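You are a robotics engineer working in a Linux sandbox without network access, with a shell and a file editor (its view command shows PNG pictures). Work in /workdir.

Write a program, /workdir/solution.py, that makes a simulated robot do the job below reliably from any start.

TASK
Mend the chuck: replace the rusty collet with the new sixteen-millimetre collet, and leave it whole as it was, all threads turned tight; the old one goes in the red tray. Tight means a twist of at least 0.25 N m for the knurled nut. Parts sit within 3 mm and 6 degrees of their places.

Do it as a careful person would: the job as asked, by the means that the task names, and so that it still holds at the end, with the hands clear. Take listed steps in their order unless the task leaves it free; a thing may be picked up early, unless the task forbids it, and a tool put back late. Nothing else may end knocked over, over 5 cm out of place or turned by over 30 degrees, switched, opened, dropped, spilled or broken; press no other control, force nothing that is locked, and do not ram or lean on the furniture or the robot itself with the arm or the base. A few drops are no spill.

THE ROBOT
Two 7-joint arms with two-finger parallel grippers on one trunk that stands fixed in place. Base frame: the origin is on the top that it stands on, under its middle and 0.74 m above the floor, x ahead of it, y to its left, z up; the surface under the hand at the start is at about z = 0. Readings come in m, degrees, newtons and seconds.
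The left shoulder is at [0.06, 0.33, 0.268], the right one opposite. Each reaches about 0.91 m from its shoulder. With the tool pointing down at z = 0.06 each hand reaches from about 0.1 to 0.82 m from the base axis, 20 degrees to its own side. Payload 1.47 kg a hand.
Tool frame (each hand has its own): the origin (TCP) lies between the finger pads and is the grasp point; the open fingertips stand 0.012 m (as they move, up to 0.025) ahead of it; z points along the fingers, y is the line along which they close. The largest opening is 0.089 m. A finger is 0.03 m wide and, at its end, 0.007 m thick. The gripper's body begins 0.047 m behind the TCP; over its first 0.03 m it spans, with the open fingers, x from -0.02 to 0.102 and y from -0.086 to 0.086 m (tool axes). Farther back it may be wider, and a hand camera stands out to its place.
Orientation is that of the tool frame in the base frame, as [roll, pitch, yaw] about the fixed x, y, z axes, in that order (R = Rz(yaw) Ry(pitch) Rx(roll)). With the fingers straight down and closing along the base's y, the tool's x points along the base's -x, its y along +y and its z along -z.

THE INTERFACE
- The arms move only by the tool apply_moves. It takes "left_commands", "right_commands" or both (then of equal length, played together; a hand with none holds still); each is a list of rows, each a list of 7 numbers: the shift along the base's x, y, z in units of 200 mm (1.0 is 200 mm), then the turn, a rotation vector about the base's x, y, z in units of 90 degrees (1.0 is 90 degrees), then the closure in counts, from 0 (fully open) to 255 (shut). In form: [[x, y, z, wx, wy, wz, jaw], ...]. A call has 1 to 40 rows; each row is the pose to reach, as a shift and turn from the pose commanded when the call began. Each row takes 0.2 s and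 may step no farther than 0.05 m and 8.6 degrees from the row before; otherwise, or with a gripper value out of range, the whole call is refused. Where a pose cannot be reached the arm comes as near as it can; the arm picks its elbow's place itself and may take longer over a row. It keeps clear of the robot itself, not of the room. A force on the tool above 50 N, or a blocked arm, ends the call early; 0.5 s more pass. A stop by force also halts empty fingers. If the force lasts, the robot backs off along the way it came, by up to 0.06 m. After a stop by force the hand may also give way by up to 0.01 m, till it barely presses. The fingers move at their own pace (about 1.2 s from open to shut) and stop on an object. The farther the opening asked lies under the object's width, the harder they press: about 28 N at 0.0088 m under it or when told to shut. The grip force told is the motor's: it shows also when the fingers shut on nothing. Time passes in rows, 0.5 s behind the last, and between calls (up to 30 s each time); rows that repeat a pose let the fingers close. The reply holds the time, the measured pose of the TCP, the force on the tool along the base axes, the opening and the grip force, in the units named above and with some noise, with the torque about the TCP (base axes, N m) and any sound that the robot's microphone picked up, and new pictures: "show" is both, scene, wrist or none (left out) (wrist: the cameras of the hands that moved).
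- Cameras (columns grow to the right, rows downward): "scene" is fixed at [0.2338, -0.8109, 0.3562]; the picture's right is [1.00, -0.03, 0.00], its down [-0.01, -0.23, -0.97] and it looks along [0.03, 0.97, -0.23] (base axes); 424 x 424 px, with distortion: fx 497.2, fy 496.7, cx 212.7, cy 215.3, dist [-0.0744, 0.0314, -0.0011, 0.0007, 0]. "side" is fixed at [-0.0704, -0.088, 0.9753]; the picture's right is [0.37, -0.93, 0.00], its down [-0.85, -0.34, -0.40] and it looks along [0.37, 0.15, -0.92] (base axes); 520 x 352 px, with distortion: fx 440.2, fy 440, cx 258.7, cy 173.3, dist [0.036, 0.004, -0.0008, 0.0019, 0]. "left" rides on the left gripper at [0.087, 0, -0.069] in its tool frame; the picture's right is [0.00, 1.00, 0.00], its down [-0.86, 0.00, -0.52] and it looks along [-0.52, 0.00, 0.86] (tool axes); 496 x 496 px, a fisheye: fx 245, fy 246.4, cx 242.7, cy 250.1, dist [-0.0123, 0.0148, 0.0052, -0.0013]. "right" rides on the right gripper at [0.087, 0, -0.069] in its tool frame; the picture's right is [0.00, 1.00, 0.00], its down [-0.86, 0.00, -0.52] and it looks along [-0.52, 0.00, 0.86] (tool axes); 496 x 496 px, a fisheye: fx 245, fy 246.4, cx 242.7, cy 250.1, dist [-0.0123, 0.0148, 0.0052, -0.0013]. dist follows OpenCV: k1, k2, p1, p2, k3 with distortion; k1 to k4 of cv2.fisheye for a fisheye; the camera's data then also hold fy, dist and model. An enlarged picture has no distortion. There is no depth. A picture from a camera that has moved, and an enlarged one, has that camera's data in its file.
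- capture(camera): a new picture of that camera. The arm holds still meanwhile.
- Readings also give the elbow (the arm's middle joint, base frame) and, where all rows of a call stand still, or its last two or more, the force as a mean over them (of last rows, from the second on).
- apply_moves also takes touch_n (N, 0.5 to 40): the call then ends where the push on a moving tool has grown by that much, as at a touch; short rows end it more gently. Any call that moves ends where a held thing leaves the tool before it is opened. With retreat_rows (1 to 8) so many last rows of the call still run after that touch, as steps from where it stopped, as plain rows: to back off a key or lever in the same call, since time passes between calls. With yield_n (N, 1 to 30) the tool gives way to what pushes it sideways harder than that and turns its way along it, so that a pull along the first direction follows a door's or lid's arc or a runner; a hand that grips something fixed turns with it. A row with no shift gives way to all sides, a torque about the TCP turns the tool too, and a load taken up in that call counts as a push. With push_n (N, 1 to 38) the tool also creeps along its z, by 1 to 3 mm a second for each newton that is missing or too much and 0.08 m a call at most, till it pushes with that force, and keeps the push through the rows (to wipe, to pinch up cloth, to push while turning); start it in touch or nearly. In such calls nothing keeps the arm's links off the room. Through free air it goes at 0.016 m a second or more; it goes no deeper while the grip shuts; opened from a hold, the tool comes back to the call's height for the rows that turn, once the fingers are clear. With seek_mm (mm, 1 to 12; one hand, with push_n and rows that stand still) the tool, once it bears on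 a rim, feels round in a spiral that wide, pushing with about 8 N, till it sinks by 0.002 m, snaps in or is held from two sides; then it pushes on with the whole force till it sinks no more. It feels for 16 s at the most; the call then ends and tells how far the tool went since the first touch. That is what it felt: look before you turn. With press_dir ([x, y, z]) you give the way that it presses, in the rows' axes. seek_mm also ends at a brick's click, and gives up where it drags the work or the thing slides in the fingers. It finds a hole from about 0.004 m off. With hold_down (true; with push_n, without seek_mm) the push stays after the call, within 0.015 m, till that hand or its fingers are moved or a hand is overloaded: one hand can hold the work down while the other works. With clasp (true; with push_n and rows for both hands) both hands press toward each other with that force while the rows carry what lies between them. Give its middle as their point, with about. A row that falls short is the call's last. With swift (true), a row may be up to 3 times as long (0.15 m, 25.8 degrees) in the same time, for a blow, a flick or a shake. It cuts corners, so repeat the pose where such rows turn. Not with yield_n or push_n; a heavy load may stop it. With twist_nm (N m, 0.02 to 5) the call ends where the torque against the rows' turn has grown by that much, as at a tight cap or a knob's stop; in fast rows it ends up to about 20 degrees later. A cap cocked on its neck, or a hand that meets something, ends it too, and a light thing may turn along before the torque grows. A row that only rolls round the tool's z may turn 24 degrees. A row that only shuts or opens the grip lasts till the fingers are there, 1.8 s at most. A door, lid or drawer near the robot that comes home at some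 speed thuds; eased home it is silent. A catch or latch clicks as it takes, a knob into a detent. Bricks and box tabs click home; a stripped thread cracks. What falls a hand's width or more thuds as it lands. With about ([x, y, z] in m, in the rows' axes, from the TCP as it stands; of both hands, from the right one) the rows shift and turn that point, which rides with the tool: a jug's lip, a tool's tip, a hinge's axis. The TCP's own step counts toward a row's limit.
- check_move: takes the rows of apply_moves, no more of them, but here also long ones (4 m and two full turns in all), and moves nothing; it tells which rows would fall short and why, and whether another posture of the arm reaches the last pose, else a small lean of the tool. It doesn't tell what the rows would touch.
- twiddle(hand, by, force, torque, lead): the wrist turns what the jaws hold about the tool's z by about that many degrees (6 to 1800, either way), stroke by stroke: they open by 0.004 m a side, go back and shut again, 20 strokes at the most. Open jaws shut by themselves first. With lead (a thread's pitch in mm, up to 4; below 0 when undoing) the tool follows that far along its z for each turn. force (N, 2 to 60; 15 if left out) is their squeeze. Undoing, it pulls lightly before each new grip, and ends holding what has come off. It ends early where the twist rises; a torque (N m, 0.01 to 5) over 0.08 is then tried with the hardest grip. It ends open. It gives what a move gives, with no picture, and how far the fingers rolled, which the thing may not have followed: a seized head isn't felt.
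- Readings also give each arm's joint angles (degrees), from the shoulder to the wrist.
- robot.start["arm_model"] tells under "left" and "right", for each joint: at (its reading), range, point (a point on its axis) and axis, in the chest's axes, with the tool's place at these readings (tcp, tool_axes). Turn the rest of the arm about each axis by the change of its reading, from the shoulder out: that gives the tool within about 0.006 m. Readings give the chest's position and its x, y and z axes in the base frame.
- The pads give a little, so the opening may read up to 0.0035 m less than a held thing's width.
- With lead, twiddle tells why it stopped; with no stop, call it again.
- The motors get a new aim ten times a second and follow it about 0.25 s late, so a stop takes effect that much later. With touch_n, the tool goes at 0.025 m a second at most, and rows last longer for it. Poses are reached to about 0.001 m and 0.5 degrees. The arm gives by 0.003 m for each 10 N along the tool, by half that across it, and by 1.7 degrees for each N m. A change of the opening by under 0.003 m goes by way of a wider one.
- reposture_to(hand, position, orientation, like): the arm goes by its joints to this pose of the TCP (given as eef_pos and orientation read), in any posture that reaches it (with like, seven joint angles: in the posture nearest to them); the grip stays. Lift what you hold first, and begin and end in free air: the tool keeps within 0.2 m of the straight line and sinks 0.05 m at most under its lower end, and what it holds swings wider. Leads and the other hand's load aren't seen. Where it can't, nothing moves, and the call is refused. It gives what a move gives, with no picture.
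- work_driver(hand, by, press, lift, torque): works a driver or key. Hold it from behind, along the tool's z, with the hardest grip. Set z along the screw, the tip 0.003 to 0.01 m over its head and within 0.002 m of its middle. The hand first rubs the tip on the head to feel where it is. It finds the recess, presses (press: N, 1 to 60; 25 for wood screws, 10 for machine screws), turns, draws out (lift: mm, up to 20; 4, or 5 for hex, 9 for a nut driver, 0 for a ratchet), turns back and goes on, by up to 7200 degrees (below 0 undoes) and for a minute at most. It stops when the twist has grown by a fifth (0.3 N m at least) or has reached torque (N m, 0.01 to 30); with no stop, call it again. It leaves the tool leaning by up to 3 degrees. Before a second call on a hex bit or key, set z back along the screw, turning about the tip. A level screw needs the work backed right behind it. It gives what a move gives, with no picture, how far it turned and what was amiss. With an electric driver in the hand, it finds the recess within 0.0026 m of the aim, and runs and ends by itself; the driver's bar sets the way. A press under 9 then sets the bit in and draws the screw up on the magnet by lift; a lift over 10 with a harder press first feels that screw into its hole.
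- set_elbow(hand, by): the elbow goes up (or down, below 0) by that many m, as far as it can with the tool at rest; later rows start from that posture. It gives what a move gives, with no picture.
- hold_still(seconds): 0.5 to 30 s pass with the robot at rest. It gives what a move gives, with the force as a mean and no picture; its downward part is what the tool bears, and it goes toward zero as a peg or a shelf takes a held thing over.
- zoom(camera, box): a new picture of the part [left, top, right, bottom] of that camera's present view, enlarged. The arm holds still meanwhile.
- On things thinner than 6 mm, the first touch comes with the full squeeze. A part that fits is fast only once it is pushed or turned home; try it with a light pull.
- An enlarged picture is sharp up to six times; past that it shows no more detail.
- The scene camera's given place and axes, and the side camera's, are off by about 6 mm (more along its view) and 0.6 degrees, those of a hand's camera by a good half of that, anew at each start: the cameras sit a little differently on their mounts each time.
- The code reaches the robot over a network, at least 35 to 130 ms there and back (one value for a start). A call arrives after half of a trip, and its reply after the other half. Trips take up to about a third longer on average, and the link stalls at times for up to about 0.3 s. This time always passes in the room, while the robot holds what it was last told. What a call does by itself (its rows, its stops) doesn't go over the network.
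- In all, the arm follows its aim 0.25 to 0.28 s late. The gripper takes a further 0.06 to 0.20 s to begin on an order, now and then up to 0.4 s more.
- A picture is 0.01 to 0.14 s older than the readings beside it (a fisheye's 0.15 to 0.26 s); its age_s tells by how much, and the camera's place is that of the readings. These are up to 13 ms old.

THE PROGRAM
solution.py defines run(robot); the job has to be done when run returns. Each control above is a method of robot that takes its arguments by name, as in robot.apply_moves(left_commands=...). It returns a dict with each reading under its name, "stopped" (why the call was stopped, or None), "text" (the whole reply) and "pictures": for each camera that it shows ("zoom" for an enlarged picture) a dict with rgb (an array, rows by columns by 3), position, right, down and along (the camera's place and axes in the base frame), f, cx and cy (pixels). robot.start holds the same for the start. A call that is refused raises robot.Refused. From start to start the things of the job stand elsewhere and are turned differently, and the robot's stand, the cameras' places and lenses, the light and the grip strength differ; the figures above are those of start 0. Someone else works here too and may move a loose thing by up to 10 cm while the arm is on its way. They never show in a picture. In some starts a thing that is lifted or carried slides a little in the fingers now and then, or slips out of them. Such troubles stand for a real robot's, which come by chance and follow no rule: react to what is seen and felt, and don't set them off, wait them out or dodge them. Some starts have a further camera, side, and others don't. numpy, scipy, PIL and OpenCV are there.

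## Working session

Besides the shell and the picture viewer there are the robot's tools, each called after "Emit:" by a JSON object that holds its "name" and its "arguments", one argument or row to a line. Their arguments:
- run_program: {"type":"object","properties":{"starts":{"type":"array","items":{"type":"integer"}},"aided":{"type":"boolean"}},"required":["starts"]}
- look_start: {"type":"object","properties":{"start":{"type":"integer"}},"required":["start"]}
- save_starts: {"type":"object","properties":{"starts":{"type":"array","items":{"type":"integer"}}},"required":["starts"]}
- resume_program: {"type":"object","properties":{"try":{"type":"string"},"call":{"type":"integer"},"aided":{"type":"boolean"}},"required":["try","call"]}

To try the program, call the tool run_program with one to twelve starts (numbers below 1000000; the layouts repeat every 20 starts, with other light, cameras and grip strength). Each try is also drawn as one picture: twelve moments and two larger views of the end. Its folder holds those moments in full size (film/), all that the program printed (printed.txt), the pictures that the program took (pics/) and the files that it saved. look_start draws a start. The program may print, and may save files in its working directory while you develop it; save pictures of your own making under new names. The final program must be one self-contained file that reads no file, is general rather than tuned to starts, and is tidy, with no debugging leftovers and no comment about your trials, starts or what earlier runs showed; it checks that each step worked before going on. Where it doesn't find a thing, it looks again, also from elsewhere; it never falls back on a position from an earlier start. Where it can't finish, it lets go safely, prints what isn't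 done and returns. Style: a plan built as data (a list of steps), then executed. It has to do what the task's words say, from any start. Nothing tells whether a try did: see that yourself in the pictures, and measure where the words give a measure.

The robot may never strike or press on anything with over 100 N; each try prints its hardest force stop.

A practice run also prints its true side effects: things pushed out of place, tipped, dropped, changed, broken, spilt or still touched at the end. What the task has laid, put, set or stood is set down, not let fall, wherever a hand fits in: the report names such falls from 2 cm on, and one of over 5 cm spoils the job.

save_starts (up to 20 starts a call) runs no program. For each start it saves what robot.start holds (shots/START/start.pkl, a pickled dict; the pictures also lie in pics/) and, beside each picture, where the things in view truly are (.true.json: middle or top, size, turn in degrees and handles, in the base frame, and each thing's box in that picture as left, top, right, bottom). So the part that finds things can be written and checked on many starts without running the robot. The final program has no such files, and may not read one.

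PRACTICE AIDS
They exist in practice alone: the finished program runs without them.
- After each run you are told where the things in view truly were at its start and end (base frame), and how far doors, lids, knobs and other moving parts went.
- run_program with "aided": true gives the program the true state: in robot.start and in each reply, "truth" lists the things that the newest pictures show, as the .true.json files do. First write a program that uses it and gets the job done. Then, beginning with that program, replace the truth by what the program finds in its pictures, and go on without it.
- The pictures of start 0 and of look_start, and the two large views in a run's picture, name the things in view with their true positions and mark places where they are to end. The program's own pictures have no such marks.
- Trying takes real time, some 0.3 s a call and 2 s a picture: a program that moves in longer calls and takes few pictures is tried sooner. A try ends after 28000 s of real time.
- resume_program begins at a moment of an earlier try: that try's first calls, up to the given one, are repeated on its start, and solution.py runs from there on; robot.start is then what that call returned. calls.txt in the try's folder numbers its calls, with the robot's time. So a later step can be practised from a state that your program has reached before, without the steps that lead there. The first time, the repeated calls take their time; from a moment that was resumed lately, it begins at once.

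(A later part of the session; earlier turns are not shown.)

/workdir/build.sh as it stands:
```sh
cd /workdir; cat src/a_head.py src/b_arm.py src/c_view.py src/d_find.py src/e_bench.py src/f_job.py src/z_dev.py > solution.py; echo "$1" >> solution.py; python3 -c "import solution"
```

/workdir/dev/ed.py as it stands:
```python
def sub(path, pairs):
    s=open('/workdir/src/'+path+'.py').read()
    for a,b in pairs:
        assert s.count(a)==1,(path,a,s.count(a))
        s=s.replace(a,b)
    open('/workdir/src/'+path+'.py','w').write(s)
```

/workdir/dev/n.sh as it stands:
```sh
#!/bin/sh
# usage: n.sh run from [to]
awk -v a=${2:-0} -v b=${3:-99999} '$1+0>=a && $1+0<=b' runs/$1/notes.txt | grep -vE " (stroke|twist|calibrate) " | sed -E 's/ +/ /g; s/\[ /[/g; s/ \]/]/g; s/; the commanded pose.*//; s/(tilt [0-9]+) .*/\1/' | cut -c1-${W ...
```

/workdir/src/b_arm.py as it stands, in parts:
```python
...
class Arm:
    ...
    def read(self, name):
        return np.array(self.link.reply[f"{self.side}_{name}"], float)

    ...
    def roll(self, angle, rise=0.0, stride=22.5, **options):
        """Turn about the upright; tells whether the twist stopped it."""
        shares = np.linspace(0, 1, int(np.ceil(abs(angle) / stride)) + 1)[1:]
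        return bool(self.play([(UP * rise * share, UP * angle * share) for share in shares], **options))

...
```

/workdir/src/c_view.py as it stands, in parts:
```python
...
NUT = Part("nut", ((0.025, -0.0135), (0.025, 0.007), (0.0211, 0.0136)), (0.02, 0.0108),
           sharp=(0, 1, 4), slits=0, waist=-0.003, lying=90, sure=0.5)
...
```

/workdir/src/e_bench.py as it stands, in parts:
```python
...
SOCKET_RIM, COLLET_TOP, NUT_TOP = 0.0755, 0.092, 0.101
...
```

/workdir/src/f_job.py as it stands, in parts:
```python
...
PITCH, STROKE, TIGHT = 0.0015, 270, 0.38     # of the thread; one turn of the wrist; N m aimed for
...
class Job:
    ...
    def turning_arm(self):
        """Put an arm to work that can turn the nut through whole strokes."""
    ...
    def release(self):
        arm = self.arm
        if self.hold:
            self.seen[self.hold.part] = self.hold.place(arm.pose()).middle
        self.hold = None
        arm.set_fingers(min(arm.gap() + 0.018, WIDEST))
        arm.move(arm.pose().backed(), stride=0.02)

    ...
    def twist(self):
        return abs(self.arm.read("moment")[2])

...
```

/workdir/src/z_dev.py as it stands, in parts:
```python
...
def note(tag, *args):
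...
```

```bash
cd /workdir; for r in 17 13 9 14; do echo "== $r"; sh dev/n.sh 032_start$r 0 | grep -E "PRINT|STOP|TEXT| move |lower" | grep -v "torque grew" | cut -c1-130; grep " twist " runs/032_start$r/notes.txt | tail -1; done
```

```text
== 17
140.4 r STOP stopped in row 21 (right hand): the held thing left the tool
140.4 r PRINT Could not unscrew the nut and set it aside: the right arm was stopped: stopped in row 21 (right hand): the held thin
153.9 r move right [0.2046 -0.1101 0.1022] h57 l0 [0.2748 0.2292 0.0245] ax [0. 0. 1.] s 1.00 True
183.0 r lower [0.0001 0.0003 0.0003] 0.2 [-0.3 -0.8 -0.1]
197.1 r move right [0.2089 -0.4414 0.0531] h-37 l14 [0.2046 -0.1101 0.0715] ax [0. 0. 1.] s 1.00 True
225.1 r lower [0.0007 0.0007 0.001] 14.1001 [0.9 -0.1 0.7]
234.7 r move right [0.1988 0.0638 0.0258] h71 l0 [0.2046 -0.1101 0.087] ax [0. 0. 1.] s 1.00 True
259.5 r lower [0.0017 -0. 0.0054] 0.1 [-0.6 0.4 -0.6]
358.4 r PRINT The chuck is mended.
349.2 r twist 0.4
== 13
129.4 r lower [-0.001 0.0007 0.0011] -0.1 [-0.4 0. -1.4]
136.8 r move right [0.3048 -0.1597 0.1022] h35 l0 [0.1956 0.0985 0.0245] ax [0. 0. 1.] s 1.00 True
159.5 r lower [0.0002 0.0004 0.] 0.0 [0.9 -0.9 0.7]
171.6 r move right [0.1751 -0.17 0.0531] h54 l14 [0.3048 -0.1597 0.0715] ax [0. 0. 1.] s 1.00 True
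194.1 r lower [0.0006 0.0003 0.0002] 14.1 [0.3 -0.1 0.4]
203.1 r move right [0.3397 -0.0018 0.0258] h50 l0 [0.3048 -0.1597 0.087] ax [0. 0. 1.] s 1.00 True
226.6 r lower [-0.0007 0.0002 0.0008] -0.2 [0.3 0.8 -1.2]
314.2 r PRINT The chuck is mended.
303.8 r twist 0.39
== 9
122.9 r lower [0.0002 0.0012 0.0006] 0.1 [-0.4 0.7 -0.2]
130.7 r move left [0.2549 -0.0093 0.1022] h-60 l0 [0.3539 0.3388 0.0245] ax [0. 0. 1.] s 1.00 True
160.4 l lower [-0.0007 -0.0003 0.0002] -0.1 [0.5 -0.1 -0.2]
170.8 r move right [0.2485 -0.2931 0.0531] h11 l14 [0.2549 -0.0093 0.0715] ax [0. 0. 1.] s 1.00 True
196.3 r lower [0.0005 -0. 0.0001] 14.4 [0.4 0.9 1.]
207.1 l move left [0.178 0.1412 0.0273] h-58 l7 [0.2547 -0.0079 0.087] ax [0. 0. 1.] s 1.00 True
233.3 l lower [0.0002 0.0003 0.0008] 7.1 [1. -0.7 -2.3]
318.1 l PRINT The chuck is mended.
308.7 l twist 0.39
== 14
127.1 l lower [0.0002 0.0003 0.0014] -0.2 [-0.1 -1.1 -2.2]
134.4 l move left [0.2799 0.1324 0.1022] h-42 l0 [0.5014 0.5097 0.0245] ax [0. 0. 1.] s 1.00 True
146.7 l PRINT Could not put the rusty collet in the red tray: the rusty collet does not come along.
158.6 l lower [0.0014 0.0002 0.0008] 0.1 [-0.4 -0.7 0.5]
168.0 l move left [0.3205 0.3604 0.0512] h7 l0 [0.5009 0.5096 0.0245] ax [0. 0. 1.] s 1.00 True
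193.8 l lower [0.0003 0.0003 0.0002] 0.0 [0.3 -0.5 0.2]
203.6 l move left [0.2338 -0.0297 0.0512] h-64 l0 [0.2799 0.1324 0.0715] ax [0. 0. 1.] s 1.00 True
228.0 l lower [0.0003 -0.0004 0.0021] -0.3 [0.2 0.4 -0.4]
236.7 l move left [0.3797 0.2596 0.0258] h-12 l0 [0.2799 0.1324 0.087] ax [0. 0. 1.] s 1.00 True
260.1 l lower [-0.0007 -0.0004 0.0048] -0.1 [0.6 0.3 -1.6]
349.2 l PRINT The chuck is mended.
338.9 l twist 0.4
```

Emit:
{"name": "run_program", "arguments": {
  "starts": [15,16,12,0,5,18],
  "aided": true
}}

```text
start 15: the program ran to its end; ended at 326 s after 180 calls; force stops 0; side effects: none; picture: runs/033_start15/film.png
truly, at the start (base frame, m): sixteen-millimetre collet middle [0.289, -0.083, 0.021], turned -13.0 degrees; knurled nut middle [0.305, 0.04, 0.083], turned -90.0 degrees; rusty collet middle [0.305, 0.04, 0.072], turned -90.0 degrees; red tray top [0.388, 0.39, 0.004], turned -84.0 degrees; collet leaflet middle [0.588, 0.063, 0.133], turned -79.0 degrees; ten-millimetre collet middle [0.194, -0.142, 0.029], turned -47.0 degrees; four-millimetre collet middle [0.17, -0.093, 0.029], turned -64.0 degrees; scrap tray middle [0.388, 0.39, 0.016], turned -84.0 degrees; collet block middle [0.19, -0.144, 0.01], turned -64.0 degrees
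truly, at the end (base frame, m): sixteen-millimetre collet middle [0.305, 0.04, 0.072], turned 43.0 degrees; knurled nut middle [0.305, 0.04, 0.082], turned 35.0 degrees; rusty collet middle [0.381, 0.391, 0.025], turned -31.0 degrees; red tray top [0.388, 0.39, 0.004], turned -84.0 degrees; collet leaflet middle [0.588, 0.063, 0.133], turned -79.0 degrees
The chuck is mended.

start 16: the program ran to its end; ended at 463 s after 259 calls; force stops 0; side effects: none; picture: runs/033_start16/film.png
truly, at the start (base frame, m): sixteen-millimetre collet middle [0.242, -0.286, 0.021], turned -70.0 degrees; knurled nut middle [0.205, -0.01, 0.083], turned -90.0 degrees; rusty collet middle [0.205, -0.01, 0.072], turned -90.0 degrees; red tray top [0.256, 0.332, 0.004], turned -101.0 degrees; collet leaflet middle [0.449, 0.229, 0.133], turned -91.0 degrees; ten-millimetre collet middle [0.178, -0.212, 0.029], turned -73.0 degrees; four-millimetre collet middle [0.177, -0.158, 0.029], turned -90.0 degrees; collet block middle [0.174, -0.212, 0.01], turned -90.0 degrees; scrap tray middle [0.256, 0.332, 0.016], turned -101.0 degrees
truly, at the end (base frame, m): sixteen-millimetre collet middle [0.205, -0.01, 0.072], turned 111.0 degrees; knurled nut middle [0.205, -0.01, 0.082], turned 35.0 degrees; rusty collet middle [0.256, 0.338, 0.019], turned 0.0 degrees; red tray top [0.256, 0.332, 0.004], turned -101.0 degrees; collet leaflet middle [0.449, 0.229, 0.133], turned -91.0 degrees; four-millimetre collet middle [0.177, -0.158, 0.029], turned -90.0 degrees; ten-millimetre collet middle [0.178, -0.212, 0.029], turned -73.0 degrees; scrap tray middle [0.256, 0.332, 0.016], turned -101.0 degrees; collet block middle [0.174, -0.212, 0.01], turned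 -90.0 degrees
The chuck is mended.

start 12: the program ran to its end; ended at 374 s after 202 calls; force stops 0; side effects: none; picture: runs/033_start12/film.png
truly, at the start (base frame, m): sixteen-millimetre collet middle [0.319, -0.191, 0.021], turned -171.0 degrees; knurled nut middle [0.305, -0.11, 0.083], turned -90.0 degrees; rusty collet middle [0.305, -0.11, 0.072], turned -90.0 degrees; red tray top [0.166, 0.142, 0.004], turned -63.0 degrees; four-millimetre collet middle [0.387, -0.266, 0.029], turned -95.0 degrees; ten-millimetre collet middle [0.383, -0.32, 0.029], turned -78.0 degrees; collet block middle [0.379, -0.32, 0.01], turned -95.0 degrees; collet leaflet middle [0.526, 0.012, 0.133], turned -91.0 degrees; scrap tray middle [0.166, 0.142, 0.016], turned -63.0 degrees
truly, at the end (base frame, m): sixteen-millimetre collet middle [0.305, -0.111, 0.072], turned -63.0 degrees; knurled nut middle [0.305, -0.11, 0.082], turned 27.0 degrees; rusty collet middle [0.167, 0.141, 0.025], turned -56.0 degrees; red tray top [0.166, 0.142, 0.004], turned -63.0 degrees; four-millimetre collet middle [0.387, -0.266, 0.029], turned -95.0 degrees; ten-millimetre collet middle [0.383, -0.32, 0.029], turned -78.0 degrees; collet block middle [0.379, -0.32, 0.01], turned -95.0 degrees; collet leaflet middle [0.526, 0.012, 0.133], turned -91.0 degrees
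The chuck is mended.

start 0: the program ran to its end; ended at 368 s after 205 calls; force stops 0; side effects: none; picture: runs/033_start0/film.png
truly, at the start (base frame, m): sixteen-millimetre collet middle [0.418, -0.244, 0.021], turned -34.0 degrees; knurled nut middle [0.305, -0.11, 0.083], turned -90.0 degrees; rusty collet middle [0.305, -0.11, 0.072], turned -90.0 degrees; red tray top [0.184, 0.197, 0.004], turned -114.0 degrees; collet leaflet middle [0.536, 0.068, 0.133], turned -106.0 degrees; four-millimetre collet middle [0.29, -0.263, 0.029], turned -115.0 degrees; ten-millimetre collet middle [0.267, -0.312, 0.029], turned -98.0 degrees; collet block middle [0.263, -0.31, 0.01], turned -115.0 degrees; scrap tray middle [0.184, 0.197, 0.016], turned -114.0 degrees
truly, at the end (base frame, m): sixteen-millimetre collet middle [0.306, -0.11, 0.072], turned -3.0 degrees; knurled nut middle [0.305, -0.11, 0.082], turned 18.0 degrees; rusty collet middle [0.186, 0.2, 0.025], turned -149.0 degrees; red tray top [0.184, 0.197, 0.004], turned -114.0 degrees; four-millimetre collet middle [0.29, -0.263, 0.029], turned -115.0 degrees; collet leaflet middle [0.536, 0.068, 0.133], turned -106.0 degrees; ten-millimetre collet middle [0.267, -0.312, 0.029], turned -98.0 degrees; collet block middle [0.263, -0.31, 0.01], turned -115.0 degrees
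The chuck is mended.

start 5: the program ran to its end; ended at 331 s after 175 calls; force stops 0; side effects: none; picture: runs/033_start5/film.png
truly, at the start (base frame, m): sixteen-millimetre collet middle [0.372, -0.219, 0.021], turned -20.0 degrees; knurled nut middle [0.305, -0.11, 0.083], turned -90.0 degrees; rusty collet middle [0.305, -0.11, 0.072], turned -90.0 degrees; red tray top [0.324, 0.296, 0.004], turned -84.0 degrees; ten-millimetre collet middle [0.197, -0.257, 0.029], turned -63.0 degrees; four-millimetre collet middle [0.188, -0.204, 0.029], turned -80.0 degrees; collet leaflet middle [0.596, -0.022, 0.133], turned -84.0 degrees; scrap tray middle [0.324, 0.296, 0.016], turned -84.0 degrees; collet block middle [0.193, -0.258, 0.01], turned -80.0 degrees
truly, at the end (base frame, m): sixteen-millimetre collet middle [0.305, -0.11, 0.072], turned 1.0 degrees; knurled nut middle [0.305, -0.11, 0.082], turned 30.0 degrees; rusty collet middle [0.326, 0.283, 0.025], turned -39.0 degrees; red tray top [0.324, 0.296, 0.004], turned -84.0 degrees; scrap tray middle [0.324, 0.296, 0.016], turned -84.0 degrees; ten-millimetre collet middle [0.197, -0.257, 0.029], turned -63.0 degrees; four-millimetre collet middle [0.188, -0.204, 0.029], turned -80.0 degrees; collet leaflet middle [0.596, -0.022, 0.133], turned -84.0 degrees; collet block middle [0.193, -0.258, 0.01], turned -80.0 degrees
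The chuck is mended.

start 18: the program ran to its end; ended at 357 s after 191 calls; force stops 0; side effects: none; picture: runs/033_start18/film.png
truly, at the start (base frame, m): sixteen-millimetre collet middle [0.278, -0.264, 0.021], turned -75.0 degrees; knurled nut middle [0.305, -0.11, 0.083], turned -90.0 degrees; rusty collet middle [0.305, -0.11, 0.072], turned -90.0 degrees; red tray top [0.321, 0.164, 0.004], turned -89.0 degrees; collet leaflet middle [0.608, 0.036, 0.133], turned -103.0 degrees; scrap tray middle [0.321, 0.164, 0.016], turned -89.0 degrees; ten-millimetre collet middle [0.195, -0.32, 0.029], turned -59.0 degrees; four-millimetre collet middle [0.182, -0.268, 0.029], turned -76.0 degrees; collet block middle [0.191, -0.321, 0.01], turned -76.0 degrees
truly, at the end (base frame, m): sixteen-millimetre collet middle [0.305, -0.109, 0.072], turned -29.0 degrees; knurled nut middle [0.305, -0.11, 0.082], turned 27.0 degrees; rusty collet middle [0.319, 0.167, 0.025], turned -71.0 degrees; red tray top [0.321, 0.164, 0.004], turned -89.0 degrees; scrap tray middle [0.321, 0.164, 0.016], turned -89.0 degrees; four-millimetre collet middle [0.182, -0.268, 0.029], turned -76.0 degrees; ten-millimetre collet middle [0.195, -0.32, 0.029], turned -59.0 degrees
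The chuck is mended.
```

```bash
cd /workdir; for r in 15 16 12 0 5 18; do echo "== $r"; sh dev/n.sh 033_start$r 0 | grep -E "PRINT|STOP|TEXT| move |lower" | grep -v "torque grew" | cut -c1-130; grep " twist " runs/033_start$r/notes.txt | tail -1; done; sh dev/n.sh 032_start14 130 160; awk '$1>134 && $1<150' runs/032_start14/joints.txt
```

```text
== 15
130.7 r lower [0.0002 0.0003 0.0015] 0.0 [0.2 0.5 -0.3]
138.4 r move left [0.3051 0.0397 0.1022] h-50 l0 [0.3819 0.3897 0.0245] ax [0. 0. 1.] s 1.00 True
167.9 l lower [-0.0002 0.0003 0.0006] 0.2 [-0.4 1. 0.1]
176.6 l move left [0.2877 -0.0858 0.0512] h-106 l0 [0.3054 0.039 0.0715] ax [0. 0. 1.] s 1.00 True
205.1 l lower [0.0007 -0.0005 0.002] -0.3 [-1.3 -0.1 0.5]
213.7 l move left [0.4202 -0.1021 0.0258] h-80 l0 [0.3054 0.039 0.087] ax [0. 0. 1.] s 1.00 True
241.5 l lower [0.0006 -0.0001 0.0011] 0.3 [0.4 -0.4 -2.6]
326.4 l PRINT The chuck is mended.
318.2 l twist 0.43
== 16
134.7 r lower [0. 0.0008 0.0014] 0.2 [1. -0.2 -1.4]
142.3 r move right [0.205 -0.0101 0.1022] h66 l0 [0.2512 0.3158 0.0245] ax [0. 0. 1.] s 1.00 True
162.6 r STOP stopped in row 11 (right hand): the held thing left the tool
162.6 r PRINT Could not put the rusty collet in the red tray: the right arm was stopped: stopped in row 11 (right hand): the held 
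171.9 l move left [0.274 0.1405 0.0305] h242 l-21 [0.2576 0.3371 0.0183] ax [0.19 0.97 0.12] s 1.00 True
201.2 l lower [-0.0001 -0.0001 0.0006] -20.8 [0.3 0.8 -0.2]
214.0 r move right [0.2465 -0.2879 0.0531] h-17 l14 [0.205 -0.0101 0.0715] ax [0. 0. 1.] s 1.00 True
236.8 r STOP stopped in row 18 (right hand): the held thing left the tool
236.8 r PRINT Could not seat the new collet in the chuck: the right arm was stopped: stopped in row 18 (right hand): the held thin
245.3 r move right [0.2722 -0.3931 0.0306] h-121 l35 [0.205 -0.0101 0.0715] ax [0. 0. 1.] s 1.00 True
262.2 r STOP stopped in row 3 (right hand): the held thing left the tool
262.2 r PRINT Could not seat the new collet in the chuck: the right arm was stopped: stopped in row 3 (right hand): the held thing
272.3 r move right [0.2846 -0.3745 0.0314] h48 l7 [0.34 -0.12 0.0143] ax [-0. -0.99 0.12] s 1.00 False
301.1 r lower [0.0005 0.0009 -0.0003] 7.0 [-0.4 -0.3 0.6]
303.8 r move right [0.34 -0.1525 0.0292] h90 l-49 [0.205 -0.0101 0.0715] ax [0. 0. 1.] s 1.00 True
327.4 r lower [-0. -0.0003 -0.0003] 30.0002 [0.2 0.6 0.2]
340.2 l move right [0.1812 0.1429 0.0258] h76 l0 [0.2058 -0.0112 0.087] ax [0. 0. 1.] s 1.00 True
367.1 r lower [-0.0001 0.0003 0.0008] -0.2 [0.1 -3.2 -0.4]
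462.9 r PRINT The chuck is mended.
452.0 r twist 0.38
== 12
138.7 r lower [-0. 0.001 0.0007] -0.2 [0.1 -0.6 -2.1]
146.8 r move right [0.3054 -0.1103 0.1022] h42 l0 [0.1672 0.1406 0.0245] ax [0. 0. 1.] s 1.00 True
172.0 r lower [-0. 0.0008 0.0005] 0.3 [0.4 -0.3 0.1]
185.8 r move right [0.3207 -0.1922 0.0512] h-62 l0 [0.3054 -0.1103 0.0715] ax [0. 0. 1.] s 1.00 True
205.1 r STOP stopped in row 1 (right hand): the held thing left the tool
205.1 r PRINT Could not seat the new collet in the chuck: the right arm was stopped: stopped in row 1 (right hand): the held thing
212.6 r move right [0.328 -0.1901 0.0512] h-62 l0 [0.3054 -0.1103 0.0715] ax [0. 0. 1.] s 1.00 True
240.9 r lower [0.0001 0. 0.0007] 0.1 [-0.3 -0.5 1.6]
250.4 r move right [0.3215 0.0398 0.0258] h40 l0 [0.3054 -0.1103 0.087] ax [0. 0. 1.] s 1.00 True
275.1 r lower [-0.0002 0.0005 0.0009] -0.0 [1.4 1.7 -3.4]
374.1 r PRINT The chuck is mended.
362.5 r twist 0.52
== 0
133.3 r lower [-0.0002 -0.0001 0.0012] -0.2 [-0.1 0.2 -1.9]
141.2 r move right [0.3051 -0.1095 0.1022] h42 l0 [0.1864 0.2013 0.0245] ax [0. 0. 1.] s 1.00 True
157.7 r PRINT Could not put the rusty collet in the red tray: the rusty collet does not come along.
170.7 r lower [-0.0004 0.0002 0.0005] -0.2 [0.4 1. 0.3]
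179.2 r move right [0.2419 0.0201 0.0512] h63 l0 [0.1865 0.2011 0.0245] ax [0. 0. 1.] s 1.00 True
206.0 r lower [-0.0007 0.0007 0.0004] -0.1 [0.3 0. 0.3]
220.9 r move right [0.4197 -0.244 0.0512] h13 l0 [0.3051 -0.1095 0.0715] ax [0. 0. 1.] s 1.00 True
245.3 r lower [0.0009 -0.0001 0.0007] -0.2 [0.1 -0.1 0.5]
253.6 r move right [0.3222 0.0611 0.0258] h56 l0 [0.3051 -0.1095 0.087] ax [0. 0. 1.] s 1.00 True
278.4 r lower [0. 0.0002 0.0029] -0.3 [0.4 -0.2 -1.5]
367.7 r PRINT The chuck is mended.
358.5 r twist 0.44
== 5
131.5 r lower [-0.0003 0.0006 0.0016] 0.1 [0.2 -0.2 -1.6]
139.7 r move left [0.3055 -0.11 0.1022] h-61 l0 [0.3266 0.282 0.0245] ax [0. 0. 1.] s 1.00 True
174.5 l lower [0.0005 0.0007 0.0002] -0.2 [0.2 -0.2 0.3]
184.5 r move right [0.3728 -0.2199 0.0512] h19 l0 [0.3055 -0.11 0.0715] ax [0. 0. 1.] s 1.00 True
209.1 r lower [0.0002 0.0005 0.0011] -0.3 [-0.3 0.1 -0.1]
218.4 r move right [0.3002 0.0616 0.0258] h58 l0 [0.3055 -0.11 0.087] ax [0. 0. 1.] s 1.00 True
242.3 r lower [0.0003 0.0004 0.0045] -0.2 [-0.7 -0.6 -1.7]
331.3 r PRINT The chuck is mended.
320.6 r twist 0.39
== 18
138.2 r lower [-0.0006 0.001 0.0012] -0.0 [-0.6 -0.1 -2.5]
146.0 r move right [0.3049 -0.1091 0.1022] h42 l0 [0.319 0.168 0.0245] ax [0. 0. 1.] s 1.00 True
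171.7 r lower [0.0002 -0.0003 0.0002] -0.3 [-0.2 -0.4 -0.5]
186.0 r move right [0.2785 -0.2638 0.0518] h17 l7 [0.3049 -0.1091 0.0715] ax [0. 0. 1.] s 1.00 True
192.3 r PRINT Could not seat the new collet in the chuck: the new collet is no longer where it was.
198.6 r move right [0.314 -0.3526 0.0512] h-5 l0 [0.3049 -0.1091 0.0715] ax [0. 0. 1.] s 1.00 True
225.4 r lower [-0.0001 0.0005 -0.0005] 0.0 [1. -0.3 0.4]
234.7 r move right [0.4181 -0.2401 0.0258] h14 l0 [0.3049 -0.1091 0.087] ax [0. 0. 1.] s 1.00 True
259.7 r lower [-0.0001 0.0016 0.0053] 0.1 [-0.1 0.6 -1.6]
357.4 r PRINT The chuck is mended.
346.7 r twist 0.42
132.1 l see rusty collet [0.277 0.1344 0.0685] ax [0.05 -0.03 1.] s 1.09 err [-2. 3.4 -3.5] tilt 0
132.1 l step put the rusty collet in the red tray
134.4 l see rusty collet [0.2775 0.1344 0.0691] ax [0.05 -0.03 1.] s 1.08 err [-1.5 3.4 -2.9] tilt 0
134.4 l move left [0.2799 0.1324 0.1022] h-42 l0 [0.5014 0.5097 0.0245] ax [0. 0. 1.] s 1.00 True
137.4 l see rusty collet [0.2775 0.1344 0.0696] ax [0.06 -0.04 1.] s 1.07 err [-1.5 3.4 -2.4] tilt 0
145.7 l gap 0.0361 25.1 [-2.1 -2.8 0.4]
146.7 l PRINT Could not put the rusty collet in the red tray: the rusty collet does not come along.
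153.4 l in hand rusty collet [0.32 0.3623 0.0587] ax [-0.01 -0. 1.] s 1.35 err [1. 2.3 0.7] tilt 1
158.6 l lower [0.0014 0.0002 0.0008] 0.1 [-0.4 -0.7 0.5]
134.4 l apply [0.281 0.132 0.146] [180.  -0. -42.] [ 50 -29  -8 158  -5  50   4] [0.   0.41 0.55]
137.4 l apply [0.28  0.132 0.147] [180.   0. -42.] [ 50 -29  -8 158  -5  51   4] [0.01 0.41 0.55]
139.4 l apply [0.28  0.132 0.148] [180.   0. -42.] [ 50 -29  -8 158  -5  51   4] [0.01 0.41 0.55]
142.4 l apply [0.279 0.132 0.102] [-180.   -0.  -42.] [ 49 -23  -8 162  -5  41   4] [0.03 0.38 0.56]
143.4 l apply [0.28  0.132 0.103] [180.   0. -42.] [ 50 -22  -8 162  -4  41   3] [0.03 0.39 0.56]
144.3 l apply [0.279 0.132 0.101] [-180.   -0.  -42.] [ 49 -22  -8 162  -5  40   4] [0.02 0.38 0.56]
145.7 l apply [0.279 0.131 0.101] [-180.    0.  -42.] [ 49 -22  -8 161  -5  41   4] [0.02 0.38 0.56]
146.7 l apply [0.28  0.131 0.103] [-180.    0.  -42.] [ 49 -22  -8 161  -5  41   4] [0.02 0.38 0.56]
148.1 l apply [0.279 0.131 0.114] [-180.    0.  -42.] [ 49 -24  -7 160  -5  44   4] [0.02 0.39 0.56]
149.9 l apply [0.28  0.131 0.142] [180.   0. -42.] [ 49 -28  -7 158  -4  50   3] [0.   0.4  0.55]
```

```bash
cd /workdir && sh dev/n.sh 033_start0 141 160; awk '$1>150 && $1<160' runs/033_start0/joints.txt | cut -c1-60; echo; for r in runs/03*; do echo -n "$(basename $r) "; grep " gap " $r/notes.txt | awk '{printf "%s ", $5}' | cut -d' ' -f1-2 | tr '\n' ' '; grep " gap 0.03" $r/notes.txt | head -1 | awk '{printf "%s | ", $4}'; grep " twist " $r/notes.txt | awk '{printf "%s ", $4}'; echo; done
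```

```text
141.2 r see rusty collet [0.3043 -0.1108 0.0698] ax [0. 0.02 1.] s 1.18 err [-0.7 -0.8 -2.2] tilt 0
141.2 r move right [0.3051 -0.1095 0.1022] h42 l0 [0.1864 0.2013 0.0245] ax [0. 0. 1.] s 1.00 True
147.3 r see rusty collet [0.3033 -0.1102 0.0705] ax [0.06 0.01 1.] s 1.09 err [-1.7 -0.2 -1.5] tilt 0
156.7 r gap 0.0353 27.9 [1.3 -2. 0.5]
157.7 r PRINT Could not put the rusty collet in the red tray: the rusty collet does not come along.
152.8 r apply [ 0.306 -0.109  0.104] [-180.    0.   42.] [ 3
153.8 r apply [ 0.306 -0.11   0.102] [-180.   -0.   42.] [ 3
154.8 r apply [ 0.304 -0.11   0.101] [-180.   -0.   42.] [ 3
156.7 r apply [ 0.305 -0.11   0.102] [180.  -0.  42.] [ 36 -
157.7 r apply [ 0.306 -0.109  0.103] [180.  -0.  42.] [ 36 -
159.1 r apply [ 0.305 -0.11   0.114] [-180.   -0.   42.] [ 3

030_start11 27.2 27.2 0.0311 | 0.15 0.27 0.33 0.52 
030_start8 24.9 24.7 0.0309 | 0.11 0.03 0.2 0.23 0.3 0.32 0.47 
031_start1 27.3 27.2 0.0317 | 0.17 0.29 0.35 0.4 
031_start17 27.5 28.0 0.0321 | 
031_start19 23.4 23.9 0.0314 | 0.08 0.2 0.33 0.41 
031_start4 26.8 27.3 0.0314 | 0.15 0.2 0.41 
032_start13 27.7 28.1 0.0315 | 0.28 0.32 0.39 
032_start14 25.0 24.2 0.0361 | 0.26 0.35 0.4 
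032_start17 27.5 28.2 0.0321 | 0.16 0.08 0.23 0.31 0.14 0.15 0.05 0.05 0.4 
032_start9 27.7 27.4 0.0318 | 0.24 0.18 0.39 
033_start0 27.9 27.6 0.0353 | 0.44 
033_start12 27.7 27.4 0.0311 | 0.28 0.28 0.31 0.52 
033_start15 27.5 27.2 0.031 | 0.24 0.31 0.43 
033_start16 27.5 27.7 0.0317 | 0.25 0.16 0.38 
033_start18 27.7 27.5 0.0313 | 0.27 0.32 0.25 0.42 
033_start5 27.4 27.8 0.032 | 0.14 0.27 0.39 
```

```bash
cd /workdir && grep -E " (stroke|twist|gap|STOP) " runs/032_start17/notes.txt | tail -16 | cut -c1-120;  awk '$1>325 && $1<352' runs/032_start17/joints.txt | cut -c1-64; grep -E " (stroke|twist|gap|STOP) " runs/033_start0/notes.txt | tail -4 | cut -c1-120
```

```text
310.8 r gap 0.0499 27.7 [-1.7 -1.7  1.4]
317.4 r stroke 270.4991 [ 2.2 -0.8  3.1] 0.06 False
325.6 r gap 0.0498 27.7 [-0.3 -2.2  1.5]
332.2 r stroke 270.1 [ 1.2 -5.1  2.1] 0.06 False
341.2 r gap 0.0499 27.2 [ 0.1  2.7 -0.2]
342.2 r STOP stopped in row 3 (right hand): the torque grew by the amount asked; the commanded pose is now the measured 
342.2 r stroke 5.8995 [-1.7 -0.9  2.3] -0.16 True
343.0 r twist 0.16
343.7 r twist 0.08
344.5 r twist 0.23
345.3 r twist 0.31
346.1 r twist 0.14
346.8 r twist 0.15
347.6 r twist 0.05
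348.4 r twist 0.05
349.2 r twist 0.4
325.6 r apply [ 0.205 -0.11   0.096] [-180.   -0. -169.] [  74  
332.2 r apply [ 0.205 -0.11   0.095] [180.  -0. -79.] [ 26 -33  
334.2 r apply [ 0.205 -0.11   0.095] [-180.   -0.  -79.] [ 26 -3
337.4 r apply [ 0.206 -0.108  0.096] [ 180.   -0. -168.] [  75  
338.3 r apply [ 0.205 -0.111  0.095] [ 180.   -0. -169.] [  74  
339.3 r apply [ 0.204 -0.111  0.095] [-180.    0. -168.] [  74  
341.2 r apply [ 0.204 -0.11   0.095] [-180.    0. -168.] [  74  
342.2 r apply [ 0.204 -0.11   0.095] [-180.    0. -174.] [  73  
343.0 r apply [ 0.204 -0.11   0.095] [-180.    0. -177.] [  73  
343.7 r apply [ 0.204 -0.11   0.095] [-180.    0. -180.] [  72  
344.5 r apply [ 0.204 -0.11   0.095] [-180.    0.  178.] [  72  
345.3 r apply [ 0.203 -0.11   0.095] [-180.    0.  174.] [  71  
346.1 r apply [ 0.204 -0.11   0.095] [-180.    0.  171.] [  70  
346.8 r apply [ 0.204 -0.11   0.095] [-180.    0.  168.] [  70  
347.6 r apply [ 0.204 -0.11   0.095] [-180.    0.  165.] [  69  
348.4 r apply [ 0.204 -0.11   0.095] [-180.    0.  162.] [ 69 -3
349.2 r apply [ 0.204 -0.11   0.095] [-180.    0.  160.] [ 68 -3
350.4 r apply [ 0.203 -0.11   0.095] [-180.    0.  159.] [ 68 -3
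351.7 r apply [ 0.203 -0.111  0.14 ] [-180.    0.  159.] [ 68 -3
356.4 r gap 0.0494 27.5 [-1.  -2.4  0.8]
357.7 r STOP stopped in row 4 (right hand): the torque grew by the amount asked; the commanded pose is now the measured 
357.7 r stroke 21.9005 [-1.4 -1.   0. ] -0.14 True
358.5 r twist 0.44
```

```bash
cd /workdir && python3 - <<'E'
import sys,re; sys.path.insert(0,'dev')
from ed import sub
sub('f_job',[('''PITCH, STROKE, TIGHT = 0.0015, 270, 0.38     # of the thread; one turn of the wrist; N m aimed for
''','''PITCH, STROKE = 0.0015, 270                  # of the thread; one turn of the wrist
TIGHT, PROOFS = 0.33, 3                      # a twist in N m, and how often it has to be read
'''),
('''        arm, height = self.turning_arm(), self.seen[NUT][2]
''','''        arm, height, proofs = self.turning_arm(), self.seen[NUT][2], 0
'''),
('''            while stopped and turned < STROKE and self.twist() < TIGHT:
                arm.roll(-3)
                turned += 3
                note("twist", arm.read("moment")[2])
            if self.twist() >= TIGHT:
                return self.release()
''','''            for _ in np.arange(turned, STROKE, 3) if stopped else ():
                arm.roll(-3)
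                note("twist", arm.read("moment")[2])
                proofs += abs(arm.read("moment")[2]) >= TIGHT
                if proofs == PROOFS:
                    return self.release()
'''),
('''    def twist(self):
        return abs(self.arm.read("moment")[2])

''','')])
sub('e_bench',[("SOCKET_RIM, COLLET_TOP, NUT_TOP = 0.0755,","SOCKET_RIM, COLLET_TOP, NUT_TOP = 0.078,")])
E
sh build.sh "PATIENCE=800; PROOFS=25"
```

```text
(no output)
```

Emit:
{"name": "run_program", "arguments": {
  "starts": [19],
  "aided": true
}}

```text
start 19: the program ran to its end; ended at 389 s after 230 calls; force stops 0; side effects: none; picture: runs/034_start19/film.png
truly, at the start (base frame, m): sixteen-millimetre collet middle [0.048, -0.211, 0.021], turned -17.0 degrees; knurled nut middle [0.205, -0.01, 0.083], turned -90.0 degrees; rusty collet middle [0.205, -0.01, 0.072], turned -90.0 degrees; red tray top [0.323, 0.347, 0.004], turned -100.0 degrees; collet leaflet middle [0.499, 0.024, 0.133], turned -76.0 degrees; four-millimetre collet middle [0.273, -0.179, 0.029], turned -76.0 degrees; ten-millimetre collet middle [0.286, -0.232, 0.029], turned -59.0 degrees; scrap tray middle [0.323, 0.347, 0.016], turned -100.0 degrees; collet block middle [0.282, -0.233, 0.01], turned -76.0 degrees
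truly, at the end (base frame, m): sixteen-millimetre collet middle [0.206, -0.01, 0.072], turned -32.0 degrees; knurled nut middle [0.205, -0.01, 0.082], turned 23.0 degrees; rusty collet middle [0.32, 0.352, 0.025], turned -10.0 degrees; red tray top [0.323, 0.347, 0.004], turned -100.0 degrees; four-millimetre collet middle [0.273, -0.179, 0.029], turned -76.0 degrees; collet leaflet middle [0.499, 0.024, 0.133], turned -76.0 degrees; ten-millimetre collet middle [0.286, -0.232, 0.029], turned -59.0 degrees; scrap tray middle [0.323, 0.347, 0.016], turned -100.0 degrees; collet block middle [0.282, -0.233, 0.01], turned -76.0 degrees
The chuck is mended.
```

```bash
cd /workdir && grep " twist " runs/034_start19/notes.txt | awk '{printf "%s ", $4}'; echo; grep -E "TEXT| stroke " runs/034_start19/notes.txt | tail -6| cut -c1-120;  grep -E " (twist|stroke) " runs/031_start19/notes.txt | tail -9| cut -c1-120; ls runs/034_start19; cat runs/034_start19/printed.txt | tail -5
```

```text
0.24 0.23 0.32 0.45 0.35 0.27 0.13 0.23 0.02 0.38 0.5 0.58 0.47 0.48 0.41 0.37 0.31 0.32 0.18 0.05 0.08 0.59 0.57 0.5 0.49 0.44 0.28 0.27 0.23 0.09 0.07 0.57 0.54 0.4 0.52 0.41 0.36 0.3 0.18 0.1 0.07 0.39 0.58 0.55 0.45 0.45 
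118.2 r stroke [-3.3  1.6  0.5] -0.01 None
300.8 r stroke 269.9002 [0.3 0.8 0.5] -0.04 False
310.2 r stroke 270.1 [-2.2  1.2  0.2] 0.03 False
323.3 r stroke 270.2005 [-1.2  1.9  0.3] 0.05 False
336.3 r stroke 269.701 [-0.7  1.4 -0.2] 0.05 False
343.6 r stroke 7.4 [-1.   0.9 -0.2] -0.17 True
314.3 r stroke 270.4 [2.8 2.5 0. ] 0.04 False
325.9 r stroke 270.2995 [-2.3  2.1  0.4] 0.03 False
337.2 r stroke 270.4995 [2.2 0.6 0.3] 0.02 False
350.6 r stroke 270.0986 [-0.1  0.8  0.3] -0.1 True
359.7 r stroke 1.8 [ 0.1 -0.4  0.6] -0.1 True
360.5 r twist 0.08
361.4 r twist 0.2
362.2 r twist 0.33
363.0 r twist 0.41
calls.txt
film
film.png
joints.txt
log.pkl
notes.txt
pics
printed.txt
solution.py
The chuck is mended.
```

```bash
cd /workdir && sh build.sh "PATIENCE=900"; cat > dev/sum.sh <<'E'
#!/bin/sh
# usage: sum.sh prefix
for r in runs/$1_start*; do echo "== $(basename $r) twist $(grep ' twist ' $r/notes.txt | awk '{printf "%s ", $4}' | tail -c 40)"; grep -E "PRINT|CRASH|TEXT|STOP" $r/notes.txt | grep -vE "torque grew|mended|STOP.*left the tool|thud" | sed -E 's/the (right|left) arm was stopped: stopped in row [0-9]+ .(right|left) hand.: //; s/; the commanded.*//; s/PRINT (Could not )?//' | cut -c1-130; done
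E
```

```text
(no output)
```

Emit:
{"name": "run_program", "arguments": {
  "starts": [40,41,42,43,44,45,46,47,48,49],
  "aided": true
}}

```text
start 40: the program ran to its end; ended at 332 s after 178 calls; force stops 0; side effects: none; picture: runs/035_start40/film.png
truly, at the start (base frame, m): sixteen-millimetre collet middle [0.418, -0.244, 0.021], turned -34.0 degrees; knurled nut middle [0.305, -0.11, 0.083], turned -90.0 degrees; rusty collet middle [0.305, -0.11, 0.072], turned -90.0 degrees; red tray top [0.184, 0.197, 0.004], turned -114.0 degrees; collet leaflet middle [0.536, 0.068, 0.133], turned -106.0 degrees; four-millimetre collet middle [0.29, -0.263, 0.029], turned -115.0 degrees; ten-millimetre collet middle [0.267, -0.312, 0.029], turned -98.0 degrees; collet block middle [0.263, -0.31, 0.01], turned -115.0 degrees
truly, at the end (base frame, m): sixteen-millimetre collet middle [0.305, -0.11, 0.072], turned -4.0 degrees; knurled nut middle [0.305, -0.11, 0.082], turned 30.0 degrees; rusty collet middle [0.181, 0.204, 0.025], turned -146.0 degrees; red tray top [0.184, 0.197, 0.004], turned -114.0 degrees; four-millimetre collet middle [0.29, -0.263, 0.029], turned -115.0 degrees; collet leaflet middle [0.536, 0.068, 0.133], turned -106.0 degrees; ten-millimetre collet middle [0.267, -0.312, 0.029], turned -98.0 degrees; collet block middle [0.263, -0.31, 0.01], turned -115.0 degrees
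The chuck is mended.

start 41: the program ran to its end; ended at 336 s after 183 calls; force stops 0; side effects: none; picture: runs/035_start41/film.png
truly, at the start (base frame, m): sixteen-millimetre collet middle [0.202, -0.197, 0.021], turned 70.0 degrees; knurled nut middle [0.305, -0.16, 0.083], turned -90.0 degrees; rusty collet middle [0.305, -0.16, 0.072], turned -90.0 degrees; red tray top [0.357, 0.235, 0.004], turned -121.0 degrees; collet leaflet middle [0.527, -0.179, 0.133], turned -97.0 degrees; four-millimetre collet middle [0.223, -0.298, 0.029], turned -106.0 degrees; ten-millimetre collet middle [0.208, -0.35, 0.029], turned -89.0 degrees; collet block middle [0.204, -0.348, 0.01], turned -106.0 degrees; scrap tray middle [0.357, 0.235, 0.016], turned -121.0 degrees
truly, at the end (base frame, m): sixteen-millimetre collet middle [0.305, -0.16, 0.072], turned 49.0 degrees; knurled nut middle [0.305, -0.16, 0.082], turned 30.0 degrees; rusty collet middle [0.352, 0.223, 0.025], turned -45.0 degrees; red tray top [0.357, 0.235, 0.004], turned -121.0 degrees; collet leaflet middle [0.527, -0.179, 0.133], turned -97.0 degrees; scrap tray middle [0.357, 0.235, 0.016], turned -121.0 degrees; four-millimetre collet middle [0.223, -0.298, 0.029], turned -106.0 degrees; ten-millimetre collet middle [0.208, -0.35, 0.029], turned -89.0 degrees
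The chuck is mended.

start 42: the program ran to its end; ended at 323 s after 178 calls; force stops 0; side effects: none; picture: runs/035_start42/film.png
truly, at the start (base frame, m): sixteen-millimetre collet middle [0.372, -0.211, 0.021], turned -146.0 degrees; knurled nut middle [0.305, -0.11, 0.083], turned -90.0 degrees; rusty collet middle [0.305, -0.11, 0.072], turned -90.0 degrees; red tray top [0.305, 0.182, 0.004], turned -105.0 degrees; scrap tray middle [0.305, 0.182, 0.016], turned -105.0 degrees; four-millimetre collet middle [0.271, -0.266, 0.029], turned -103.0 degrees; ten-millimetre collet middle [0.259, -0.319, 0.029], turned -86.0 degrees; collet leaflet middle [0.604, -0.133, 0.133], turned -104.0 degrees; collet block middle [0.255, -0.318, 0.01], turned -103.0 degrees
truly, at the end (base frame, m): sixteen-millimetre collet middle [0.305, -0.11, 0.072], turned -124.0 degrees; knurled nut middle [0.305, -0.11, 0.082], turned 27.0 degrees; rusty collet middle [0.304, 0.184, 0.025], turned -70.0 degrees; red tray top [0.305, 0.182, 0.004], turned -105.0 degrees; four-millimetre collet middle [0.271, -0.266, 0.029], turned -103.0 degrees; collet leaflet middle [0.604, -0.133, 0.133], turned -104.0 degrees; ten-millimetre collet middle [0.259, -0.319, 0.029], turned -86.0 degrees; scrap tray middle [0.305, 0.182, 0.016], turned -105.0 degrees; collet block middle [0.255, -0.318, 0.01], turned -103.0 degrees
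The chuck is mended.

start 43: the program ran to its end; ended at 333 s after 187 calls; force stops 0; side effects: none; picture: runs/035_start43/film.png
truly, at the start (base frame, m): sixteen-millimetre collet middle [0.37, -0.264, 0.021], turned 97.0 degrees; knurled nut middle [0.305, -0.11, 0.083], turned -90.0 degrees; rusty collet middle [0.305, -0.11, 0.072], turned -90.0 degrees; red tray top [0.291, 0.152, 0.004], turned -113.0 degrees; collet leaflet middle [0.583, 0.03, 0.133], turned -79.0 degrees; scrap tray middle [0.291, 0.152, 0.016], turned -113.0 degrees; ten-millimetre collet middle [0.206, -0.293, 0.029], turned -55.0 degrees; four-millimetre collet middle [0.189, -0.242, 0.029], turned -72.0 degrees; collet block middle [0.202, -0.294, 0.01], turned -72.0 degrees
truly, at the end (base frame, m): sixteen-millimetre collet middle [0.305, -0.11, 0.072], turned 127.0 degrees; knurled nut middle [0.305, -0.11, 0.082], turned 37.0 degrees; rusty collet middle [0.292, 0.16, 0.025], turned -69.0 degrees; red tray top [0.291, 0.152, 0.004], turned -113.0 degrees; four-millimetre collet middle [0.189, -0.242, 0.029], turned -72.0 degrees; ten-millimetre collet middle [0.206, -0.293, 0.029], turned -55.0 degrees; scrap tray middle [0.291, 0.152, 0.016], turned -113.0 degrees; collet leaflet middle [0.583, 0.03, 0.133], turned -79.0 degrees
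The chuck is mended.

start 44: the program ran to its end; ended at 338 s after 195 calls; force stops 0; side effects: none; picture: runs/035_start44/film.png
truly, at the start (base frame, m): sixteen-millimetre collet middle [0.197, -0.4, 0.021], turned 55.0 degrees; knurled nut middle [0.305, -0.11, 0.083], turned -90.0 degrees; rusty collet middle [0.305, -0.11, 0.072], turned -90.0 degrees; red tray top [0.198, 0.15, 0.004], turned -104.0 degrees; collet leaflet middle [0.566, -0.047, 0.133], turned -91.0 degrees; four-millimetre collet middle [0.417, -0.218, 0.029], turned -90.0 degrees; ten-millimetre collet middle [0.417, -0.272, 0.029], turned -73.0 degrees
truly, at the end (base frame, m): sixteen-millimetre collet middle [0.305, -0.109, 0.072], turned 123.0 degrees; knurled nut middle [0.305, -0.11, 0.082], turned 25.0 degrees; rusty collet middle [0.196, 0.157, 0.025], turned -58.0 degrees; red tray top [0.198, 0.15, 0.004], turned -104.0 degrees; four-millimetre collet middle [0.417, -0.218, 0.029], turned -90.0 degrees; ten-millimetre collet middle [0.417, -0.272, 0.029], turned -73.0 degrees; collet block middle [0.413, -0.272, 0.01], turned -90.0 degrees; collet leaflet middle [0.566, -0.047, 0.133], turned -91.0 degrees
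The chuck is mended.

start 45: the program ran to its end; ended at 333 s after 187 calls; force stops 0; side effects: none; picture: runs/035_start45/film.png
truly, at the start (base frame, m): sixteen-millimetre collet middle [0.372, -0.219, 0.021], turned -20.0 degrees; knurled nut middle [0.305, -0.11, 0.083], turned -90.0 degrees; rusty collet middle [0.305, -0.11, 0.072], turned -90.0 degrees; red tray top [0.324, 0.296, 0.004], turned -84.0 degrees; ten-millimetre collet middle [0.197, -0.257, 0.029], turned -63.0 degrees; four-millimetre collet middle [0.188, -0.204, 0.029], turned -80.0 degrees; collet leaflet middle [0.596, -0.022, 0.133], turned -84.0 degrees; collet block middle [0.193, -0.258, 0.01], turned -80.0 degrees; scrap tray middle [0.324, 0.296, 0.016], turned -84.0 degrees
truly, at the end (base frame, m): sixteen-millimetre collet middle [0.305, -0.109, 0.072], turned 2.0 degrees; knurled nut middle [0.305, -0.11, 0.082], turned 13.0 degrees; rusty collet middle [0.322, 0.287, 0.025], turned -39.0 degrees; red tray top [0.324, 0.296, 0.004], turned -84.0 degrees; scrap tray middle [0.324, 0.296, 0.016], turned -84.0 degrees; ten-millimetre collet middle [0.197, -0.257, 0.029], turned -63.0 degrees; four-millimetre collet middle [0.188, -0.204, 0.029], turned -80.0 degrees; collet leaflet middle [0.596, -0.022, 0.133], turned -84.0 degrees; collet block middle [0.193, -0.258, 0.01], turned -80.0 degrees
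The chuck is mended.

start 46: the program ran to its end; ended at 337 s after 192 calls; force stops 0; side effects: none; picture: runs/035_start46/film.png
truly, at the start (base frame, m): sixteen-millimetre collet middle [0.161, -0.137, 0.021], turned -47.0 degrees; knurled nut middle [0.305, -0.11, 0.083], turned -90.0 degrees; rusty collet middle [0.305, -0.11, 0.072], turned -90.0 degrees; red tray top [0.199, 0.216, 0.004], turned -64.0 degrees; collet leaflet middle [0.534, 0.082, 0.133], turned -75.0 degrees; four-millimetre collet middle [0.366, -0.27, 0.029], turned -60.0 degrees; ten-millimetre collet middle [0.393, -0.317, 0.029], turned -43.0 degrees; collet block middle [0.389, -0.319, 0.01], turned -60.0 degrees; scrap tray middle [0.199, 0.216, 0.016], turned -64.0 degrees
truly, at the end (base frame, m): sixteen-millimetre collet middle [0.305, -0.109, 0.072], turned -56.0 degrees; knurled nut middle [0.305, -0.11, 0.082], turned 23.0 degrees; rusty collet middle [0.199, 0.218, 0.025], turned -133.0 degrees; red tray top [0.199, 0.216, 0.004], turned -64.0 degrees; four-millimetre collet middle [0.366, -0.27, 0.029], turned -60.0 degrees; ten-millimetre collet middle [0.393, -0.317, 0.029], turned -43.0 degrees; collet leaflet middle [0.534, 0.082, 0.133], turned -75.0 degrees; collet block middle [0.389, -0.319, 0.01], turned -60.0 degrees
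The chuck is mended.

start 47: the program ran to its end; ended at 349 s after 195 calls; force stops 0; side effects: none; picture: runs/035_start47/film.png
truly, at the start (base frame, m): sixteen-millimetre collet middle [0.26, -0.06, 0.021], turned 82.0 degrees; knurled nut middle [0.255, -0.16, 0.083], turned -90.0 degrees; rusty collet middle [0.255, -0.16, 0.072], turned -90.0 degrees; red tray top [0.221, 0.242, 0.004], turned -54.0 degrees; collet leaflet middle [0.518, -0.013, 0.133], turned -95.0 degrees; four-millimetre collet middle [0.294, -0.299, 0.029], turned -103.0 degrees; ten-millimetre collet middle [0.282, -0.352, 0.029], turned -86.0 degrees; collet block middle [0.279, -0.351, 0.01], turned -103.0 degrees; scrap tray middle [0.221, 0.242, 0.016], turned -54.0 degrees
truly, at the end (base frame, m): sixteen-millimetre collet middle [0.255, -0.16, 0.072], turned 47.0 degrees; knurled nut middle [0.255, -0.16, 0.082], turned 48.0 degrees; rusty collet middle [0.221, 0.248, 0.025], turned -134.0 degrees; red tray top [0.221, 0.242, 0.004], turned -54.0 degrees; four-millimetre collet middle [0.294, -0.299, 0.029], turned -103.0 degrees; collet leaflet middle [0.518, -0.013, 0.133], turned -95.0 degrees; ten-millimetre collet middle [0.282, -0.352, 0.029], turned -86.0 degrees; collet block middle [0.279, -0.351, 0.01], turned -103.0 degrees; scrap tray middle [0.221, 0.242, 0.016], turned -54.0 degrees
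The chuck is mended.

start 48: the program ran to its end; ended at 353 s after 199 calls; force stops 0; side effects: none; picture: runs/035_start48/film.png
truly, at the start (base frame, m): sixteen-millimetre collet middle [0.049, -0.209, 0.021], turned 44.0 degrees; knurled nut middle [0.209, 0.06, 0.083], turned -135.0 degrees; rusty collet middle [0.209, 0.06, 0.072], turned -135.0 degrees; red tray top [0.378, 0.389, 0.004], turned -130.0 degrees; collet leaflet middle [0.522, 0.037, 0.133], turned -125.0 degrees; four-millimetre collet middle [0.192, -0.065, 0.029], turned -110.0 degrees; scrap tray middle [0.378, 0.389, 0.016], turned -130.0 degrees; ten-millimetre collet middle [0.173, -0.116, 0.029], turned -93.0 degrees; collet block middle [0.169, -0.114, 0.01], turned -110.0 degrees
truly, at the end (base frame, m): sixteen-millimetre collet middle [0.208, 0.059, 0.072], turned 51.0 degrees; knurled nut middle [0.209, 0.06, 0.082], turned -84.0 degrees; rusty collet middle [0.38, 0.389, 0.025], turned -64.0 degrees; red tray top [0.379, 0.389, 0.004], turned -130.0 degrees; collet leaflet middle [0.522, 0.037, 0.133], turned -125.0 degrees; four-millimetre collet middle [0.192, -0.065, 0.029], turned -110.0 degrees
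The chuck is mended.

start 49: the program ran to its end; ended at 337 s after 193 calls; force stops 0; side effects: none; picture: runs/035_start49/film.png
truly, at the start (base frame, m): sixteen-millimetre collet middle [0.242, -0.295, 0.021], turned -84.0 degrees; knurled nut middle [0.255, -0.01, 0.083], turned -90.0 degrees; rusty collet middle [0.255, -0.01, 0.072], turned -90.0 degrees; red tray top [0.356, 0.336, 0.004], turned -58.0 degrees; ten-millimetre collet middle [0.347, -0.187, 0.029], turned -99.0 degrees; four-millimetre collet middle [0.371, -0.139, 0.029], turned -116.0 degrees; collet block middle [0.344, -0.186, 0.01], turned -116.0 degrees; collet leaflet middle [0.555, -0.034, 0.133], turned -85.0 degrees; scrap tray middle [0.356, 0.336, 0.016], turned -58.0 degrees
truly, at the end (base frame, m): sixteen-millimetre collet middle [0.255, -0.011, 0.072], turned -37.0 degrees; knurled nut middle [0.255, -0.01, 0.082], turned 35.0 degrees; rusty collet middle [0.362, 0.338, 0.025], turned -27.0 degrees; red tray top [0.356, 0.336, 0.004], turned -58.0 degrees; ten-millimetre collet middle [0.347, -0.187, 0.029], turned -99.0 degrees; four-millimetre collet middle [0.371, -0.139, 0.029], turned -116.0 degrees; collet block middle [0.344, -0.186, 0.01], turned -116.0 degrees; collet leaflet middle [0.555, -0.034, 0.133], turned -85.0 degrees
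The chuck is mended.
```

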